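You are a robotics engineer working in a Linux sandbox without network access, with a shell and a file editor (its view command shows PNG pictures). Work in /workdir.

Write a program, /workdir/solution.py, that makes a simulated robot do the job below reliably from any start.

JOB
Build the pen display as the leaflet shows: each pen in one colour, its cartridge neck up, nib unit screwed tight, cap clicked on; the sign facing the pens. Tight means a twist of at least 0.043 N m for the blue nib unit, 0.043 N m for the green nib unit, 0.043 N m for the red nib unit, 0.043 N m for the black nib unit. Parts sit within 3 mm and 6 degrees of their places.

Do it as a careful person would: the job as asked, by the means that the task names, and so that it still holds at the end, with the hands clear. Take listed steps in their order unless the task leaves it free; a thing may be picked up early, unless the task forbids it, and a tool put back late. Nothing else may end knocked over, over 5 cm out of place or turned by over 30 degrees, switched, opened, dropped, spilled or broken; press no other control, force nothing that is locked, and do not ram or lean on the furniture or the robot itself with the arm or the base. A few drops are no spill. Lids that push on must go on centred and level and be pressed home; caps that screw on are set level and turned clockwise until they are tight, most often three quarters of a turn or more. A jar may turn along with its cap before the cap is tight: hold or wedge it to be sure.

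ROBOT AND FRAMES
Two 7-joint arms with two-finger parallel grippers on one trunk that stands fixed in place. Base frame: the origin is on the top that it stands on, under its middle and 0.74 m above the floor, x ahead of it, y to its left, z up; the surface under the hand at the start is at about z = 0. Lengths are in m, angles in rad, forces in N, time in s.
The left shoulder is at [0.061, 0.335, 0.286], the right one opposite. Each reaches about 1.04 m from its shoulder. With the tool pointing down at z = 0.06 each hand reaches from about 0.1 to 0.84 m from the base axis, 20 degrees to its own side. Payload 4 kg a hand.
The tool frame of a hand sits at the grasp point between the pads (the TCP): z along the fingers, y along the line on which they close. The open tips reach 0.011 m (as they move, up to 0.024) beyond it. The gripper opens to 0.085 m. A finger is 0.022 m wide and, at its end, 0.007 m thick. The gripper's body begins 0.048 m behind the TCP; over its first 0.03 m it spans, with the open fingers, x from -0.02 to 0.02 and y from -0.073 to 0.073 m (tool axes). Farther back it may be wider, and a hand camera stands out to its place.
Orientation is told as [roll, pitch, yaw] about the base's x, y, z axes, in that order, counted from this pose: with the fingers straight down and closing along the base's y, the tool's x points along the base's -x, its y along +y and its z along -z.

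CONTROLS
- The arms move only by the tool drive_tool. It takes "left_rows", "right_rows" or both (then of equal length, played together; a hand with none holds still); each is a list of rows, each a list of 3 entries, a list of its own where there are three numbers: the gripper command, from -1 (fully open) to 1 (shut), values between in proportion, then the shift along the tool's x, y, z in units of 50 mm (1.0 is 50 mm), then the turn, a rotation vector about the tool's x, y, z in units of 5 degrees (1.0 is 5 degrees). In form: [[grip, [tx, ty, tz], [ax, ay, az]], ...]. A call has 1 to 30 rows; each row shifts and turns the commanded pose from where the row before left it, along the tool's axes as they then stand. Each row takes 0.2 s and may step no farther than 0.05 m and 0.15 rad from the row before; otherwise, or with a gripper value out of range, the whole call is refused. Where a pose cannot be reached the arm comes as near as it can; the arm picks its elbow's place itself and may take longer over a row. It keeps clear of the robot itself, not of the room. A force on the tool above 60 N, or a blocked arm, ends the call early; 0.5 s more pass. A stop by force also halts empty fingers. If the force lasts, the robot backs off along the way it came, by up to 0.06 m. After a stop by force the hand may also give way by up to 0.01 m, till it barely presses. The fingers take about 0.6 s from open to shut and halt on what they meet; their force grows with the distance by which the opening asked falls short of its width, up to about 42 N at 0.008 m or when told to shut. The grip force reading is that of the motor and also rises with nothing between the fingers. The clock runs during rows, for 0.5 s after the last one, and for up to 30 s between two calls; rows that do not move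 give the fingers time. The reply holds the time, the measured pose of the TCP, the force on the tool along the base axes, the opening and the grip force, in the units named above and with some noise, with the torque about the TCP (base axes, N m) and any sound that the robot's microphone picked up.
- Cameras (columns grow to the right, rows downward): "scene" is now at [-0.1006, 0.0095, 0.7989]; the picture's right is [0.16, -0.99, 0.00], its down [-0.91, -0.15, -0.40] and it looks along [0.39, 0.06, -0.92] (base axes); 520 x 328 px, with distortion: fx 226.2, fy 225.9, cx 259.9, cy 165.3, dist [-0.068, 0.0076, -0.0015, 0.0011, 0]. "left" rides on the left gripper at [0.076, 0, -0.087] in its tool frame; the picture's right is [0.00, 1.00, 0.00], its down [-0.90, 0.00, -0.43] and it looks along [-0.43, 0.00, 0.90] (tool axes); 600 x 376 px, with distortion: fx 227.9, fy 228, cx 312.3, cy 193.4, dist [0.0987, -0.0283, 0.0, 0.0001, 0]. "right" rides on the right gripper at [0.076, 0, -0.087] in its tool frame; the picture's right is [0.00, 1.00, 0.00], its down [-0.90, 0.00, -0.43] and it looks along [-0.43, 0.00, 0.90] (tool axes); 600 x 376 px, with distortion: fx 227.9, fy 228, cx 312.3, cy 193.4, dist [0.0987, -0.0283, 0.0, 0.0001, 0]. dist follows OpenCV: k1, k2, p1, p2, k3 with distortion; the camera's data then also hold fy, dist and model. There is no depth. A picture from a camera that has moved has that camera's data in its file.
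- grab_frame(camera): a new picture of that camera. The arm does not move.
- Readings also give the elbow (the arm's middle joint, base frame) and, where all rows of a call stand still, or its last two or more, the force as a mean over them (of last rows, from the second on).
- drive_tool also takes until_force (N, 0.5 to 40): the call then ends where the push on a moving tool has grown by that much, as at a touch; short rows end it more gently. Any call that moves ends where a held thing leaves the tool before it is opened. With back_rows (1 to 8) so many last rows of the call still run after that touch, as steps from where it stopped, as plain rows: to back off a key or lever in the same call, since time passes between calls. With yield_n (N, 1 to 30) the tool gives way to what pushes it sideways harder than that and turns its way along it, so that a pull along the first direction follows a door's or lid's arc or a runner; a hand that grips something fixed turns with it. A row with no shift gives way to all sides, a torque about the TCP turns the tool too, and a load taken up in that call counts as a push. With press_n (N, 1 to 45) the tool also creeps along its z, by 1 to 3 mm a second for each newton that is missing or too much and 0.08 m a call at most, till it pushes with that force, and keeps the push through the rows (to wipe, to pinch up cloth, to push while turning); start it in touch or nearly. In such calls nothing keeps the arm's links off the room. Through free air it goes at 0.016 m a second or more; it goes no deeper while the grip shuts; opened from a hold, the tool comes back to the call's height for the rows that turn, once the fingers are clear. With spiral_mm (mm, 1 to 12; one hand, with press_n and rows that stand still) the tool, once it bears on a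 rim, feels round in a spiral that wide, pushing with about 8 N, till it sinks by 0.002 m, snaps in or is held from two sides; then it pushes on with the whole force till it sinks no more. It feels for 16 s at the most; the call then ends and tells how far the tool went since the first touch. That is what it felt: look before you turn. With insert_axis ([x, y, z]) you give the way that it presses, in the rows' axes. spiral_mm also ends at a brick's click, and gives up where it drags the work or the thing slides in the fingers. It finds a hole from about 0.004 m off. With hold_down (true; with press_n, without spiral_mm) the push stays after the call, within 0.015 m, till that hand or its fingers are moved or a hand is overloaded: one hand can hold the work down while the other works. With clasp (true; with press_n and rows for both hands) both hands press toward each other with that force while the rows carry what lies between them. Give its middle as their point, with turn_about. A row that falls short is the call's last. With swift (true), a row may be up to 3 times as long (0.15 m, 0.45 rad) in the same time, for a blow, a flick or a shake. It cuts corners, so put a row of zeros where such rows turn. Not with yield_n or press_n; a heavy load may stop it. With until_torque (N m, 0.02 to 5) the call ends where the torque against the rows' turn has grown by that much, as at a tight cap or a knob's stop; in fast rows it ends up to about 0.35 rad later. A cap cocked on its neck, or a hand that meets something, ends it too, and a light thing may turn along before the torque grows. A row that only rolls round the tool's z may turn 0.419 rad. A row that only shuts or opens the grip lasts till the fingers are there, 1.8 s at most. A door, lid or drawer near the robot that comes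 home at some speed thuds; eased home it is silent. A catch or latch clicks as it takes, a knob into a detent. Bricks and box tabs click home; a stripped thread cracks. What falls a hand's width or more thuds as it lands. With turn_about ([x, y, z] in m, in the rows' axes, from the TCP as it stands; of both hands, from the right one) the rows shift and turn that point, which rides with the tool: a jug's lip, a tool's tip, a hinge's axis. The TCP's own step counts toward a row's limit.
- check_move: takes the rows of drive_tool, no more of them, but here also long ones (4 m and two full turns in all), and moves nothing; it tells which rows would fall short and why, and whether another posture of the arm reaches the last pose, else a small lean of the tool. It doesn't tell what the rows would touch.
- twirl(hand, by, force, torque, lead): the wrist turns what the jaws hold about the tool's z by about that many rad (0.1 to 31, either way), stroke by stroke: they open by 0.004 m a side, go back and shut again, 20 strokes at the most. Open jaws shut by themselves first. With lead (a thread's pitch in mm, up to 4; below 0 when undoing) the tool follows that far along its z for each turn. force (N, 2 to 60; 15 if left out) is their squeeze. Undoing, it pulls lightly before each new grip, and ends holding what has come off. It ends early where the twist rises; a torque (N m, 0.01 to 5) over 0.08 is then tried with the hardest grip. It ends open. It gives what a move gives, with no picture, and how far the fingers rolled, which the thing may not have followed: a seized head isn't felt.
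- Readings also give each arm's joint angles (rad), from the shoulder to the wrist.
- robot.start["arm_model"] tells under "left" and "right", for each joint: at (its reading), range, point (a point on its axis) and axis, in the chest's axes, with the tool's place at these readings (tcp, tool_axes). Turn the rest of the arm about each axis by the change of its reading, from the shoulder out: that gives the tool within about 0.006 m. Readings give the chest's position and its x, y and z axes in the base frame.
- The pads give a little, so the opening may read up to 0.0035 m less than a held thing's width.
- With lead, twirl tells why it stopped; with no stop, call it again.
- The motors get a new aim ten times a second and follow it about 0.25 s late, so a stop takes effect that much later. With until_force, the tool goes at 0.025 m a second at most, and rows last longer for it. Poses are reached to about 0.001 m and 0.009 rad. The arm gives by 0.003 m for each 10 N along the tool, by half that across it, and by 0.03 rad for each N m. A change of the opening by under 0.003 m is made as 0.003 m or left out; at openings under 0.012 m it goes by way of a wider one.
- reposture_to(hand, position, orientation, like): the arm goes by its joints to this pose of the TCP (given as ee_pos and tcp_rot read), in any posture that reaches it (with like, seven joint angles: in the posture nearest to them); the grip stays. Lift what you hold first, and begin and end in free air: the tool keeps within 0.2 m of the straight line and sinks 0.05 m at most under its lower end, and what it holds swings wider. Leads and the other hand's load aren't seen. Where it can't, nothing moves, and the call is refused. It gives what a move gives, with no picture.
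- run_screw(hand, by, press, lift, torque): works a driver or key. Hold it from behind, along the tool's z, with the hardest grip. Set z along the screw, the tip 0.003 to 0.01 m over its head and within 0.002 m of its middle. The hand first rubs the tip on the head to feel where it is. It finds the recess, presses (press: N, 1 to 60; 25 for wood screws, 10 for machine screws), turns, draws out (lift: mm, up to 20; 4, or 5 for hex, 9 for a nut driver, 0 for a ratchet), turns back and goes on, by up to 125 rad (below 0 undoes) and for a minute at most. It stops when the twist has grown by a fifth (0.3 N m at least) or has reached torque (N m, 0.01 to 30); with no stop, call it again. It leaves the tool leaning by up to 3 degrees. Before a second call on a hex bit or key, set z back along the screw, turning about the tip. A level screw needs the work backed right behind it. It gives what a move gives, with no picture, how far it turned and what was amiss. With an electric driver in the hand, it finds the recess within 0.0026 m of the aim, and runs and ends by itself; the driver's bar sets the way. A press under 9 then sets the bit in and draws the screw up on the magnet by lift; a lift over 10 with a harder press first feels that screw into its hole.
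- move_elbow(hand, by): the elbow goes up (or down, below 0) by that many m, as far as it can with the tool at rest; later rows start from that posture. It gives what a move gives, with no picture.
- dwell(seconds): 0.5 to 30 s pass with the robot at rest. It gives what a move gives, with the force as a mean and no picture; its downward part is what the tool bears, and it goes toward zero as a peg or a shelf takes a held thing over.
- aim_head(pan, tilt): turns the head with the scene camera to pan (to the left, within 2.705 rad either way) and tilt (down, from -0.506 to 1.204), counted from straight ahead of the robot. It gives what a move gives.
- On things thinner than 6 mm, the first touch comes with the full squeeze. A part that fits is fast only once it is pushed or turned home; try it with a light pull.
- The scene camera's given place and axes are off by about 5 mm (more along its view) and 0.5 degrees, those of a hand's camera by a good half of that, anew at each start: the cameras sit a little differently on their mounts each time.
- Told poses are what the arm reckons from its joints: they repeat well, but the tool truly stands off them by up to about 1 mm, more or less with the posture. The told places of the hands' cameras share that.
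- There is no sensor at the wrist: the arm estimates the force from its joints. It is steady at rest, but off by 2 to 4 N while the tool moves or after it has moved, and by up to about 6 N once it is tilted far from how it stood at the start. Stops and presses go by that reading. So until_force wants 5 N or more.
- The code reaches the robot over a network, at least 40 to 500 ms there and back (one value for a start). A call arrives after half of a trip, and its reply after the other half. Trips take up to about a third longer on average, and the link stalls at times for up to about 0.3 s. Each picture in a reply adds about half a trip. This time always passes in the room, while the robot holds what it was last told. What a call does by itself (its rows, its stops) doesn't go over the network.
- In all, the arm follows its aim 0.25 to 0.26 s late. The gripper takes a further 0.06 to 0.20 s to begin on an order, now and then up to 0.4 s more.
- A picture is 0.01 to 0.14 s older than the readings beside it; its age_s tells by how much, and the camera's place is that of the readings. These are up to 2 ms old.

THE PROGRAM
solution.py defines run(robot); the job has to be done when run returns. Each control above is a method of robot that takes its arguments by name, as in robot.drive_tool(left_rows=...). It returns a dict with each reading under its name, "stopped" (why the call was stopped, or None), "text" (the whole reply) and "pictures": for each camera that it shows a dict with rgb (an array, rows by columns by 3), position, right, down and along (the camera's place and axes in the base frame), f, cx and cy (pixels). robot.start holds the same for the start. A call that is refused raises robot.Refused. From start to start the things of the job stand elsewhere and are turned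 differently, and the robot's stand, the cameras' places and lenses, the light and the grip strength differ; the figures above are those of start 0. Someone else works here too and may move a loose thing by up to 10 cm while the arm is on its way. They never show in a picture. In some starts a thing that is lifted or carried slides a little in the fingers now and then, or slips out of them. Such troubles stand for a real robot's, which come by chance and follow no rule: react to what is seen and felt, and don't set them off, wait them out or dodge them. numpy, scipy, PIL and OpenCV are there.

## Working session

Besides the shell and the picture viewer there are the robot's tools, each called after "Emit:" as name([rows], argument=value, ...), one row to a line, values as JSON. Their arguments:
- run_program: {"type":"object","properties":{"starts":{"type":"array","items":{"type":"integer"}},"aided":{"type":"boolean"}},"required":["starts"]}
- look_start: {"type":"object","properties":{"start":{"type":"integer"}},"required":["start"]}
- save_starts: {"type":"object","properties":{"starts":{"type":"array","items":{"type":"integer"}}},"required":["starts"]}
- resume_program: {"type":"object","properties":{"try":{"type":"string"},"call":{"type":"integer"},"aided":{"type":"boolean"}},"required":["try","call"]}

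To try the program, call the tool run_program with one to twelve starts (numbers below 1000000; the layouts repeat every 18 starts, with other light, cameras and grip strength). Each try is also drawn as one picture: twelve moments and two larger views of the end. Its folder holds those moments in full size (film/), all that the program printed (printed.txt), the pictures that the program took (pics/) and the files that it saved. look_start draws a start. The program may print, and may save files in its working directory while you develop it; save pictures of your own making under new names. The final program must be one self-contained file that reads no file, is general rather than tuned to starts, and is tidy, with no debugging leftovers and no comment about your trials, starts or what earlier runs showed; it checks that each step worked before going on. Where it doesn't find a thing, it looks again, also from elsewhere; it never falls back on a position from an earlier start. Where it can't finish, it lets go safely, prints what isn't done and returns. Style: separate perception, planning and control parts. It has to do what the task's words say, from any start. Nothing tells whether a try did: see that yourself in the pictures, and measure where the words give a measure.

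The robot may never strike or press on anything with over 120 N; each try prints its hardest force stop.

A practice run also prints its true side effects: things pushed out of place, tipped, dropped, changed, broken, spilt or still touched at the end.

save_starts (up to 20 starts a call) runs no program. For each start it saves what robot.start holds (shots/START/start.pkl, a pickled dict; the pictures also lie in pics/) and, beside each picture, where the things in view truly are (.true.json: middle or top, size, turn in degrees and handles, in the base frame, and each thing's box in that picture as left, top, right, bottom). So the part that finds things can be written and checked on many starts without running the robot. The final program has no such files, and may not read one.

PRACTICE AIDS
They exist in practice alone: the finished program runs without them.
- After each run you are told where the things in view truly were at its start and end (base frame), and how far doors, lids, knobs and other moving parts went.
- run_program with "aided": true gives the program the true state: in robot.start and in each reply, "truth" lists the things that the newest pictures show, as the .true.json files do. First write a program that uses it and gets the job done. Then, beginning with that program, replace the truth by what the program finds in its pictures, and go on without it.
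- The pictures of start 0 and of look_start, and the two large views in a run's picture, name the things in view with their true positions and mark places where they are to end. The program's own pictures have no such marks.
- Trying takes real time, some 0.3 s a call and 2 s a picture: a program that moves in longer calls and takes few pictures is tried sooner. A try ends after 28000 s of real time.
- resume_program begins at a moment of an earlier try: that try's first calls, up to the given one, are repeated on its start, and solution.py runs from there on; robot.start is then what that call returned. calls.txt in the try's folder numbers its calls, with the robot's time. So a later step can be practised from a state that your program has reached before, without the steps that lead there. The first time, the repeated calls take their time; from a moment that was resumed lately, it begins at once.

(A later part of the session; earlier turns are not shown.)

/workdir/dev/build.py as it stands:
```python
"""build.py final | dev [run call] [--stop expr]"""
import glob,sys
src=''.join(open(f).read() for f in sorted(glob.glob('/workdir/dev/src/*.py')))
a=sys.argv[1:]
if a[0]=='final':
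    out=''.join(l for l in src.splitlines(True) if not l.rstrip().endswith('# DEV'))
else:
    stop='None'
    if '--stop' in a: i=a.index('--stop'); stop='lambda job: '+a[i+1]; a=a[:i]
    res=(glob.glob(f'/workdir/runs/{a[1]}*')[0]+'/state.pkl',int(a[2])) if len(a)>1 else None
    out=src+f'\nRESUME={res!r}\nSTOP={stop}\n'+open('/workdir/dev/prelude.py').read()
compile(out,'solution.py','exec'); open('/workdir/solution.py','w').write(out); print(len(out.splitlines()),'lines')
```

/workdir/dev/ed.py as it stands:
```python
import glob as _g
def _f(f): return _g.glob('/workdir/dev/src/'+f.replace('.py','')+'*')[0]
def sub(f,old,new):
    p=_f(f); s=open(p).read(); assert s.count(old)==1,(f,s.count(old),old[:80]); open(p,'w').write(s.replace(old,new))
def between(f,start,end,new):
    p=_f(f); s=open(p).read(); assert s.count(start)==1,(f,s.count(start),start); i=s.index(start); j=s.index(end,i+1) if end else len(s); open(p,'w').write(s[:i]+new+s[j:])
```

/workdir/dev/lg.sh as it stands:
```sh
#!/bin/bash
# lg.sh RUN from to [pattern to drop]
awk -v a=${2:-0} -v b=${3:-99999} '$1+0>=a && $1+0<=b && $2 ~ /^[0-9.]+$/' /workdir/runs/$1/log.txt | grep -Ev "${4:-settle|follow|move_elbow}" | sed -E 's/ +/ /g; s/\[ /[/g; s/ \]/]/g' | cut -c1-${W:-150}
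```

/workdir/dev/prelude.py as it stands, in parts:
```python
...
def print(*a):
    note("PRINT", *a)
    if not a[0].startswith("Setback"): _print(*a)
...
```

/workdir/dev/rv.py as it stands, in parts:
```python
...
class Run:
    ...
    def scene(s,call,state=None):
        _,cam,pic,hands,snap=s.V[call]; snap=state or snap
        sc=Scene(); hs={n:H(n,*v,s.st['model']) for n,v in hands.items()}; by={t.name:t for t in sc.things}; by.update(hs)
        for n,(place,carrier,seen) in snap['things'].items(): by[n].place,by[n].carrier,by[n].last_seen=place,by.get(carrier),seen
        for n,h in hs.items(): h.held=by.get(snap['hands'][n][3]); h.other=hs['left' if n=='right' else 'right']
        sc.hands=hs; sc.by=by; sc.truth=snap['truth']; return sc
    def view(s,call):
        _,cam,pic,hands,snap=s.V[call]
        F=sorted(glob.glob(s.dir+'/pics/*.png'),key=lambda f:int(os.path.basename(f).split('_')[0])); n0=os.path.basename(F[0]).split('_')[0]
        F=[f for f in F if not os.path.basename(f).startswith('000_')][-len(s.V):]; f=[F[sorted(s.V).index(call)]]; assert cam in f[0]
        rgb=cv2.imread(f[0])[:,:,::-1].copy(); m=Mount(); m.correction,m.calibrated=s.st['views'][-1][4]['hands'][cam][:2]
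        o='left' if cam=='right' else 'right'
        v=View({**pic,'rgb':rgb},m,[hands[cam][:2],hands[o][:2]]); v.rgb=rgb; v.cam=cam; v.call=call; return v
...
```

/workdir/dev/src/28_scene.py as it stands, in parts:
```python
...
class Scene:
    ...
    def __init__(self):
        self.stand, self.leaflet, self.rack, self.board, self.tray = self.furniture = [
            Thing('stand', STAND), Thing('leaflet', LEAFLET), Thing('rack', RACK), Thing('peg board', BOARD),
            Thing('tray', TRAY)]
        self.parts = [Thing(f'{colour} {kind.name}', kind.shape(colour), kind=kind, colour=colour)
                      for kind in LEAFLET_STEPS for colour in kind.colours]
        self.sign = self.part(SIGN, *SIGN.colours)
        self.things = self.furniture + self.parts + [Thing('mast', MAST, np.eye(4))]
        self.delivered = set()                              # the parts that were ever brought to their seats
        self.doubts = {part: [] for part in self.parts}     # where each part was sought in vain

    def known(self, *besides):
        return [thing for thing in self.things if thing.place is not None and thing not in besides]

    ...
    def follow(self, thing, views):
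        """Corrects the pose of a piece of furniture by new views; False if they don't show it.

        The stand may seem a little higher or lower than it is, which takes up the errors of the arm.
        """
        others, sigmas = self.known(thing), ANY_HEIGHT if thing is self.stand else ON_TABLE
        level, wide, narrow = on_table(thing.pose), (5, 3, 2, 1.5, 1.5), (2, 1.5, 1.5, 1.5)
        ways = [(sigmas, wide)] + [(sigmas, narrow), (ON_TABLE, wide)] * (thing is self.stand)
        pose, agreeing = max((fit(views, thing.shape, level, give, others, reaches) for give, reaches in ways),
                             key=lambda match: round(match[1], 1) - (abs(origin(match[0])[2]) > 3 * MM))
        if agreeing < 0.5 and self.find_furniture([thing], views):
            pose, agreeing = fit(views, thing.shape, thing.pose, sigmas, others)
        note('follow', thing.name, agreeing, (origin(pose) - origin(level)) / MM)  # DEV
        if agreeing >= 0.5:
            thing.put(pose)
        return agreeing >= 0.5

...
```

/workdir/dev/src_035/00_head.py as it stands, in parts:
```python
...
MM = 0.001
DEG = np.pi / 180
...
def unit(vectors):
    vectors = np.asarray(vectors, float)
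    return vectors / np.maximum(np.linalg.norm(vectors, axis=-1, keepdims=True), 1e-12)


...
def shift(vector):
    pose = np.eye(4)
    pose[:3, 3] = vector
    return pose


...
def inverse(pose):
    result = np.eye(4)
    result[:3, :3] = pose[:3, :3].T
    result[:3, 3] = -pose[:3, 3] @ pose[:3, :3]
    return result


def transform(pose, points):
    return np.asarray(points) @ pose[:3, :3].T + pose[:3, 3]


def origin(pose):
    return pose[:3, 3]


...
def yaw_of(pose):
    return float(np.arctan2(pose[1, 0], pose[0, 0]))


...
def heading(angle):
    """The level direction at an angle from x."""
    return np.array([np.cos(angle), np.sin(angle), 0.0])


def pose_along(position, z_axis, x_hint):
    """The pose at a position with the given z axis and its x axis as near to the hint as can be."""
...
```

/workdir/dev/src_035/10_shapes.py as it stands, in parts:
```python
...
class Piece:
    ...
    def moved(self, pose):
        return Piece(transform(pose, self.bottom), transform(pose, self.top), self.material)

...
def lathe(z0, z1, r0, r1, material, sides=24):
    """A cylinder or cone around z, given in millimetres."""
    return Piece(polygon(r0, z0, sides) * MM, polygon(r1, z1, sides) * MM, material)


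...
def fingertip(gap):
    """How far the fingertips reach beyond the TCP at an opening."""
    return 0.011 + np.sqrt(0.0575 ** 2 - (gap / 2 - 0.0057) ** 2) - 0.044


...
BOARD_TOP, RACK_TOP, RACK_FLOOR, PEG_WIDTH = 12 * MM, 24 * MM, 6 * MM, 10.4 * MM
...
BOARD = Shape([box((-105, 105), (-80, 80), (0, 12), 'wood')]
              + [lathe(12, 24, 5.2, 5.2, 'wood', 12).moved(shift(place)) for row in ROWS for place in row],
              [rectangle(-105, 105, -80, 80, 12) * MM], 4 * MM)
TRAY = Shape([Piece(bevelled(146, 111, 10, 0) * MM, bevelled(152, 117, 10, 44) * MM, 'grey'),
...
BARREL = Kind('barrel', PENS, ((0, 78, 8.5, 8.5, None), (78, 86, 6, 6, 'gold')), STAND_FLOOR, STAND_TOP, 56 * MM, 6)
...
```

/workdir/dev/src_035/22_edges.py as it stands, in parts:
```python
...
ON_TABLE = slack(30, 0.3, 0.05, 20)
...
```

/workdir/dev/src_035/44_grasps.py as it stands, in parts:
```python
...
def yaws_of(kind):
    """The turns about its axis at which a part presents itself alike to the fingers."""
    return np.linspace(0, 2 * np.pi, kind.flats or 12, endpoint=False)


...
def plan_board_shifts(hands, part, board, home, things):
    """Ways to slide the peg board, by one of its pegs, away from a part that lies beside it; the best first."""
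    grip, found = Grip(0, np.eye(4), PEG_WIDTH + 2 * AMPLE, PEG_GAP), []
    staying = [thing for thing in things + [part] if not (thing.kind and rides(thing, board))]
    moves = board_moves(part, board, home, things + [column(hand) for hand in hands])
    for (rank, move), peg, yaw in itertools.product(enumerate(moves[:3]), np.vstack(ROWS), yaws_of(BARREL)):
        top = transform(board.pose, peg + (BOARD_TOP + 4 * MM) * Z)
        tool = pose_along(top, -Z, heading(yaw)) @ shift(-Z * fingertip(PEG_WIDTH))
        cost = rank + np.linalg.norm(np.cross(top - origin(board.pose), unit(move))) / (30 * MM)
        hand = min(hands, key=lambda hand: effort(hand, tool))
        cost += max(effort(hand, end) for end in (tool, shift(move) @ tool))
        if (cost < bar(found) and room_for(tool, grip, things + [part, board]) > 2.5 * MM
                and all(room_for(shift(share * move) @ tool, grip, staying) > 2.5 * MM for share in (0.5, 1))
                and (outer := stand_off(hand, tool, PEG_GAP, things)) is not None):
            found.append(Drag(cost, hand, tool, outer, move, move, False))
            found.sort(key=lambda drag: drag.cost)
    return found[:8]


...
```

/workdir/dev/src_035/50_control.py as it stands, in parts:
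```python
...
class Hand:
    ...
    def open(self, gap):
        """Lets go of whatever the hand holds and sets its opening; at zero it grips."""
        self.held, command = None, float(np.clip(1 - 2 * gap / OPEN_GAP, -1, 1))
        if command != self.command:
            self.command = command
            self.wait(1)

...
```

View /workdir/pics/a.png

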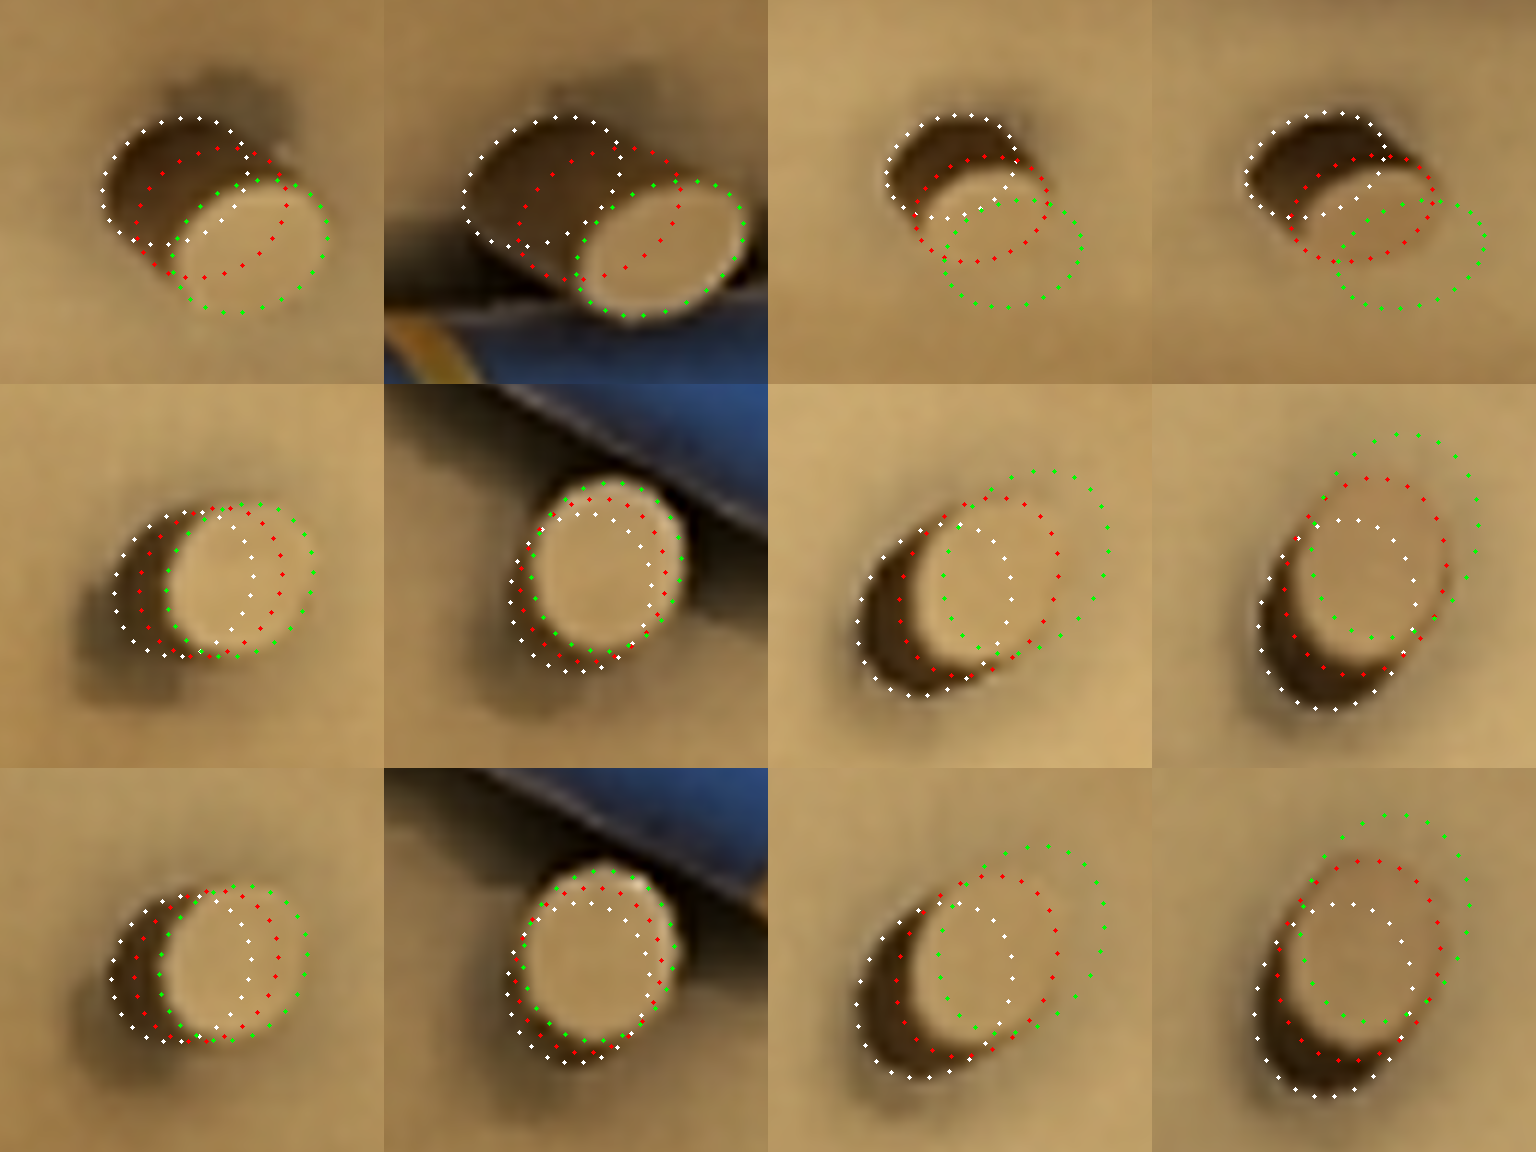

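```bash
cd /workdir; cat runs/03[45]_*/log.txt runs/026_*/log.txt | grep -E " follow " | sed -E 's/peg board/board/' | awk '{b=int($5*10)/10; n[$4" "b]++} END{for(k in n) print k, n[k]}' | sort; grep -E " follow (stand|rack|peg board|tray) 0\.[0-6]" runs/03[45]_*/log.txt | cut -c1-120
```

```text
board 0.5 2
board 0.6 5
board 0.7 29
board 0.8 69
board 0.9 315
board 1 109
rack 0.8 17
rack 0.9 74
rack 1 291
stand 0.6 4
stand 0.7 5
stand 0.8 31
stand 0.9 860
stand 1 608
tray 0.4 2
tray 0.5 9
tray 0.6 14
tray 0.7 10
tray 0.8 1
runs/034_start164/log.txt: 151  265.3 follow tray 0.57 [ 0.02  1.53 -0.73]
runs/034_start164/log.txt: 911 1835.8 follow peg board 0.68 [-0.28 -0.19 -0.1 ]
runs/034_start168/log.txt: 153  236.4 follow tray 0.66 [ 0.7   0.72 -2.53]
runs/034_start169/log.txt: 150  216.3 follow peg board 0.61 [ 0.   -1.58 -0.23]
runs/034_start169/log.txt:1480 2427.6 follow stand 0.61 [-0.35  0.38  0.34]
runs/034_start170/log.txt: 152  226.4 follow tray 0.56 [ 0.47  1.42 -2.24]
runs/034_start173/log.txt: 158  262.1 follow tray 0.61 [ 0.53  0.44 -2.39]
runs/034_start174/log.txt: 152  254.2 follow tray 0.46 [-1.51 -2.73 -1.72]
runs/034_start175/log.txt: 150  244.5 follow tray 0.58 [ 0.08  0.95 -1.11]
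runs/034_start177/log.txt: 159  219.4 follow tray 0.69 [-0.18  0.7  -3.  ]
runs/034_start178/log.txt: 222  311.5 follow tray 0.48 [ 0.75  1.18 -0.49]
runs/035_start181/log.txt: 151  209.6 follow peg board 0.68 [ 0.03 -0.24 -0.41]
runs/035_start182/log.txt: 151  210.4 follow tray 0.60 [ 0.01  1.79 -0.19]
runs/035_start183/log.txt: 151  224.9 follow tray 0.60 [ 0.9   1.31 -1.17]
runs/035_start184/log.txt: 148  230.6 follow tray 0.60 [ 0.64  1.66 -0.37]
runs/035_start185/log.txt: 159  230.1 follow tray 0.68 [ 0.49  1.24 -3.33]
runs/035_start186/log.txt: 153  240.5 follow tray 0.64 [ 0.52  1.74 -0.78]
runs/035_start187/log.txt: 151  248.1 follow tray 0.60 [ 0.73  0.74 -1.79]
runs/035_start191/log.txt: 153  212.5 follow tray 0.58 [ 0.17  0.64 -2.37]
runs/035_start207/log.txt: 152  252.7 follow tray 0.69 [-0.55  2.32 -2.32]
runs/035_start207/log.txt: 914 1786.8 follow peg board 0.52 [-1.36  0.28 -0.45]
runs/035_start207/log.txt: 924 1824.6 follow peg board 0.59 [ 0.5   0.26 -0.14]
```

```bash
cd /workdir; export OMP_NUM_THREADS=1 OPENBLAS_NUM_THREADS=1; cat > /tmp/fix.py <<'EOF'
exec(open('/workdir/dev/ed.py').read())
sub('28_scene', '''        ways = [(sigmas, wide)] + [(sigmas, narrow), (ON_TABLE, wide)] * (thing is self.stand)
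''', '''        ways = [(sigmas, wide)] + {self.stand: [(sigmas, narrow), (ON_TABLE, wide)],
                                   self.board: [(sigmas, (20, 14, 8) + wide)]}.get(thing, [])
''')
sub('10_shapes', '''              + [lathe(12, 24, 5.2, 5.2, 'wood', 12).moved(shift(place)) for row in ROWS for place in row],
''', '''              + [lathe(12, top, 5.2, 5.2, 'wood', 12).moved(shift(place))
                 for row, top in zip(ROWS, (24, 19)) for place in row],
''')
sub('44_grasps', '''        top = transform(board.pose, peg + (BOARD_TOP + 4 * MM) * Z)
        tool = pose_along(top, -Z, heading(yaw)) @ shift(-Z * fingertip(PEG_WIDTH))
        cost = rank + np.linalg.norm(np.cross(top - origin(board.pose), unit(move))) / (30 * MM)
''', '''        short = peg[1] != ROWS[0][0][1]
        top = transform(board.pose, peg + (BOARD_TOP + (3 if short else 4) * MM) * Z)
        tool = pose_along(top, -Z, heading(yaw)) @ shift(-Z * fingertip(PEG_WIDTH))
        cost = rank + 1.5 * short + np.linalg.norm(np.cross(top - origin(board.pose), unit(move))) / (30 * MM)
''')
EOF
python /tmp/fix.py; python dev/build.py dev >/dev/null; cat > /tmp/v.py <<'EOF'
exec(open('/workdir/dev/rv.py').read().split("if __name__")[0])
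note=lambda *a: print(*a)
r=Run('035_start207')
for cs in ((901,905,910,914),(920,924),(943,947,952,956),(792,796),(880,884)):
    S=r.scene(cs[-1]); S.follow(S.board,[r.view(c) for c in cs]); print(cs, origin(S.board.pose)/MM)
for c in (796,884):
    S=r.scene(c); part=S.by['green nib unit']
    for d in plan_board_shifts(list(S.hands.values()), part, S.board, S.board.pose, S.known(part,S.board)):
        print(round(d.cost,1), d.hand.name, origin(inverse(S.board.pose)@d.tool)/MM, round(yaw_of(inverse(S.board.pose)@d.tool)/DEG), d.move/MM)
    print()
EOF
python /tmp/v.py; grep -n "def slack" -A8 dev/src/22_edges.py; grep -n "^ON_TABLE" dev/src/*
```

```text
follow peg board 0.9518348623853211 [-0.87 11.25 -0.47]
(901, 905, 910, 914) [ 281.97 -238.05   -0.47]
follow peg board 0.9423076923076923 [ 0.96 10.37 -0.23]
(920, 924) [ 282.45 -238.65   -0.23]
follow peg board 0.9291845493562232 [ 1.    3.23 -0.47]
(943, 947, 952, 956) [ 282.99 -245.53   -0.47]
follow peg board 0.9947916666666666 [-0.37  0.49 -0.4 ]
(792, 796) [ 282.46 -248.38   -0.4 ]
follow peg board 1.0 [ 0.53 -0.31 -0.2 ]
(880, 884) [ 282.85 -249.3    -0.2 ]
3.3 right [-75.     0.01  40.5 ] 91 [-30.     0.37   0.  ]
3.7 right [-75.     0.01  40.5 ] 151 [-30.     0.37   0.  ]
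4.9 right [-75.     0.01  40.5 ] 91 [-27.57  11.83   0.  ]
5.1 right [-75.     0.01  40.5 ] -89 [-30.     0.37   0.  ]
5.2 right [-75.     0.01  40.5 ] -29 [-30.     0.37   0.  ]
5.3 right [-75.     0.01  40.5 ] 151 [-27.57  11.83   0.  ]
6.7 left [25.    0.01 40.5 ] 91 [-30.     0.37   0.  ]
7.0 left [25.    0.01 40.5 ] 151 [-30.     0.37   0.  ]

6.5 left [24.99  0.   40.5 ] 91 [-30.     0.39   0.  ]
6.9 left [24.99  0.   40.5 ] 31 [-30.     0.39   0.  ]
6.9 left [-25.01 -52.    39.5 ] 91 [-30.     0.39   0.  ]
7.2 left [24.99  0.   40.5 ] 151 [-30.     0.39   0.  ]
7.3 left [24.99  0.   40.5 ] -29 [-30.     0.39   0.  ]
7.4 left [24.99  0.   40.5 ] 91 [-27.56  11.84   0.  ]
7.7 left [24.99  0.   40.5 ] -89 [-30.     0.39   0.  ]

60:def slack(sideways, upward, tilt, yaw):
61-    """Standard deviations of a pose, from millimetres and degrees."""
62-    return np.array([sideways * MM, sideways * MM, upward * MM, tilt * DEG, tilt * DEG, yaw * DEG])
63-
64-
65-ON_TABLE = slack(30, 0.3, 0.05, 20)
66-
67-
68-def fit(views, shape, pose, sigmas, others=(), reaches=(4, 2.5, 1.5, 1.5), frames=None):
dev/src/22_edges.py:65:ON_TABLE = slack(30, 0.3, 0.05, 20)
```

```bash
cd /workdir; export OMP_NUM_THREADS=1 OPENBLAS_NUM_THREADS=1; cat > /tmp/fix.py <<'EOF'
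exec(open('/workdir/dev/ed.py').read())
sub('44_grasps', '''    for (rank, move), peg, yaw in itertools.product(enumerate(moves[:3]), np.vstack(ROWS), yaws_of(BARREL)):
        short = peg[1] != ROWS[0][0][1]
''', '''    pegs = [(peg, short) for row, short in zip(ROWS, (False, True)) for peg in row]
    for (rank, move), (peg, short), yaw in itertools.product(enumerate(moves[:3]), pegs, yaws_of(BARREL)):
''')
EOF
python /tmp/fix.py; awk 'length>120 && !/# DEV/' dev/src/*; python dev/build.py dev 035_start188 1554
```

```text
2814 lines
```

Emit:
resume_program(try="035_start188", call=1554)

```text
start 188: the program ran to its end; ended at 2555 s after 67 calls; force stops 0; side effects: none; picture: runs/036_start188/film.png
truly, at the start (base frame, m): pen stand middle [0.319, -0.027, 0.015], turned 25.0 degrees; blue pen barrel middle [0.335, 0.205, 0.049], turned -90.0 degrees; blue ink cartridge middle [0.283, 0.255, 0.043], turned -90.0 degrees; green pen barrel middle [0.335, 0.305, 0.049], turned -90.0 degrees; green ink cartridge middle [0.283, 0.155, 0.043], turned -90.0 degrees; red pen barrel middle [0.335, 0.155, 0.049], turned -90.0 degrees; red ink cartridge middle [0.283, 0.305, 0.043], turned -90.0 degrees; black pen barrel middle [0.335, 0.255, 0.049], turned -90.0 degrees; black ink cartridge middle [0.283, 0.205, 0.043], turned -90.0 degrees; purple ink bottle middle [0.405, -0.459, 0.016], turned 1.0 degrees; orange ink bottle middle [0.464, -0.263, 0.016], turned 91.0 degrees; pen sign middle [0.393, 0.23, 0.061], turned -90.0 degrees; blue nib unit middle [0.233, -0.346, 0.006], turned -42.0 degrees; blue pen cap middle [0.303, -0.276, 0.021], turned -23.0 degrees; green nib unit middle [0.338, -0.177, 0.012], turned 138.0 degrees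; green pen cap middle [0.384, -0.321, 0.021], turned 87.0 degrees
truly, at the end (base frame, m): pen stand middle [0.319, -0.027, 0.015], turned 25.0 degrees; blue pen barrel middle [0.266, -0.085, 0.051], turned -98.0 degrees; green pen barrel middle [0.31, -0.065, 0.051], turned -98.0 degrees; red pen barrel middle [0.353, -0.045, 0.051], turned -97.0 degrees; black pen barrel middle [0.397, -0.025, 0.051], turned -98.0 degrees; purple ink bottle middle [0.23, -0.038, 0.037], turned -170.0 degrees; orange ink bottle middle [0.385, 0.032, 0.037], turned -126.0 degrees; pen sign middle [0.304, 0.006, 0.063], turned 24.0 degrees; blue nib unit middle [0.266, -0.085, 0.112], turned 98.0 degrees; blue pen cap middle [0.266, -0.085, 0.124], turned -46.0 degrees; green nib unit middle [0.31, -0.065, 0.112], turned -33.0 degrees; green pen cap middle [0.31, -0.065, 0.124], turned -33.0 degrees; red nib unit middle [0.353, -0.045, 0.112], turned 165.0 degrees; red pen cap middle [0.353, -0.045, 0.124], turned 116.0 degrees; black nib unit middle [0.397, -0.025, 0.112], turned -59.0 degrees; black pen cap middle [0.397, -0.025, 0.124], turned 8.0 degrees
The display is built.
```

```bash
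cd /workdir; W=170 dev/lg.sh 036_start188 0 9999 settle; python dev/build.py dev 035_start188 1517
```

```text
1554 0.0 == check 1
1565 2480.3 ! left move_elbow ['left hand out of reach, approached as far as the arm can: row 1']
1567 2481.4 follow stand 0.96 [0.76 -0.02 0.1]
1567 2481.4 print -0.23
1567 2481.4 == teal sign 2
1572 2487.8 follow stand 1.00 [0.36 0.18 -0.11]
1572 2487.8 confirm teal sign True at [305.67 4.92 62.74] tilt 0
1573 2487.8 take teal sign left 1.30 4.00 0.00 33.00
1579 2496.3 shut 2.80 3.00 [-0.05 0.14 0.49]
1580 2497.9 == teal sign 3
1586 2507.0 print 0.21
1586 2507.0 inspect teal sign 0.97 d[0.92 -1.41 0.27] r[0.47 0.18 -0.23] at [330.45 39.04 297.6] tilt 45
1592 2514.7 follow stand 0.99 [-1.08 -0.45 -0.]
1592 2514.7 hover left [-1.16 -0.43 0.1]
1597 2519.7 corner -1 0 [-0.04 -0.4 20.86]
1600 2523.0 corner -1 0.90 [0.26 -0.6 14.26]
1601 2524.7 levelled [-0.72 -2.06 13.74] [0.23 0.07 0.04]
1602 2526.7 lowered [-0.02 -1.06 -0.46]
1604 2529.6 == check 4
1615 2542.9 ! left move_elbow ['left hand out of reach, approached as far as the arm can: row 1']
1617 2544.1 follow stand 0.98 [0.89 0.26 0.47]
1617 2544.1 print 0.20
1617 2544.1 seated teal sign 0.44 [-1.11 0.04 0.46] 1.87
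1621 2554.8 PRINT The display is built.
1621 2554.8 real 2498.47 cpu 4.56
2814 lines
```

Emit:
resume_program(try="035_start188", call=1517)

```text
start 188: the program ran to its end; ended at 2493 s after 54 calls; force stops 0; side effects: none; picture: runs/037_start188/film.png
truly, at the start (base frame, m): pen stand middle [0.319, -0.027, 0.015], turned 25.0 degrees; blue pen barrel middle [0.335, 0.205, 0.049], turned -90.0 degrees; blue ink cartridge middle [0.283, 0.255, 0.043], turned -90.0 degrees; green pen barrel middle [0.335, 0.305, 0.049], turned -90.0 degrees; green ink cartridge middle [0.283, 0.155, 0.043], turned -90.0 degrees; red pen barrel middle [0.335, 0.155, 0.049], turned -90.0 degrees; red ink cartridge middle [0.283, 0.305, 0.043], turned -90.0 degrees; black pen barrel middle [0.335, 0.255, 0.049], turned -90.0 degrees; black ink cartridge middle [0.283, 0.205, 0.043], turned -90.0 degrees; purple ink bottle middle [0.405, -0.459, 0.016], turned 1.0 degrees; orange ink bottle middle [0.464, -0.263, 0.016], turned 91.0 degrees; pen sign middle [0.393, 0.23, 0.061], turned -90.0 degrees; blue nib unit middle [0.233, -0.346, 0.006], turned -42.0 degrees; blue pen cap middle [0.303, -0.276, 0.021], turned -23.0 degrees; green nib unit middle [0.338, -0.177, 0.012], turned 138.0 degrees; green pen cap middle [0.384, -0.321, 0.021], turned 87.0 degrees
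truly, at the end (base frame, m): pen stand middle [0.319, -0.027, 0.015], turned 25.0 degrees; blue pen barrel middle [0.266, -0.085, 0.051], turned -98.0 degrees; green pen barrel middle [0.31, -0.065, 0.051], turned -98.0 degrees; red pen barrel middle [0.353, -0.045, 0.051], turned -97.0 degrees; black pen barrel middle [0.397, -0.025, 0.051], turned -98.0 degrees; purple ink bottle middle [0.23, -0.038, 0.037], turned -170.0 degrees; orange ink bottle middle [0.385, 0.032, 0.037], turned -126.0 degrees; pen sign middle [0.305, 0.002, 0.063], turned 25.0 degrees; blue nib unit middle [0.266, -0.085, 0.112], turned 98.0 degrees; blue pen cap middle [0.266, -0.085, 0.124], turned -46.0 degrees; green nib unit middle [0.31, -0.065, 0.112], turned -33.0 degrees; green pen cap middle [0.31, -0.065, 0.124], turned -33.0 degrees; red nib unit middle [0.353, -0.045, 0.112], turned 165.0 degrees; red pen cap middle [0.353, -0.045, 0.124], turned 116.0 degrees; black nib unit middle [0.397, -0.025, 0.112], turned -59.0 degrees; black pen cap middle [0.397, -0.025, 0.124], turned 8.0 degrees
The display is built.
```

```bash
cd /workdir; W=170 dev/lg.sh 037_start188 0 9999 settle; cp -r dev/src dev/src_038; python dev/build.py dev
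```

```text
1517 0.0 == teal sign 1
1524 2428.9 follow rack 1.00 [0.61 -0.72 0.34]
1524 2428.9 confirm teal sign True at [392.71 230.66 62.04] tilt 0
1525 2428.9 take teal sign left 1.30 4.00 0.00 33.00
1531 2437.0 shut 2.80 3.00 [0.36 0.45 -0.21]
1532 2438.5 == teal sign 2
1539 2446.3 print -0.26
1539 2446.3 inspect teal sign 1.00 d[-2.08 -0.02 1.69] r[0.15 -0.14 -0.18] at [328.48 37.06 297.58] tilt 45
1545 2455.6 follow stand 0.99 [0.27 0.08 -0.33]
1545 2455.6 hover left [-0.44 0.2 -0.99]
1550 2460.8 corner -1 0 [0.34 0.1 13.77]
1551 2462.5 levelled [-1. -0.35 14.57] [0.03 -0.42 -0.22]
1552 2464.9 lowered [-0.2 0.15 0.27]
1554 2467.2 == check 3
1565 2481.2 ! left move_elbow ['left hand out of reach, approached as far as the arm can: row 1']
1567 2482.2 follow stand 0.99 [-0.33 -0.01 0.29]
1567 2482.2 print 0.19
1567 2482.2 seated teal sign 0.44 [-7.17 -1.46 1.32] 6.52
1571 2492.9 PRINT The display is built.
1571 2492.9 real 2434.20 cpu 3.91
2814 lines
```

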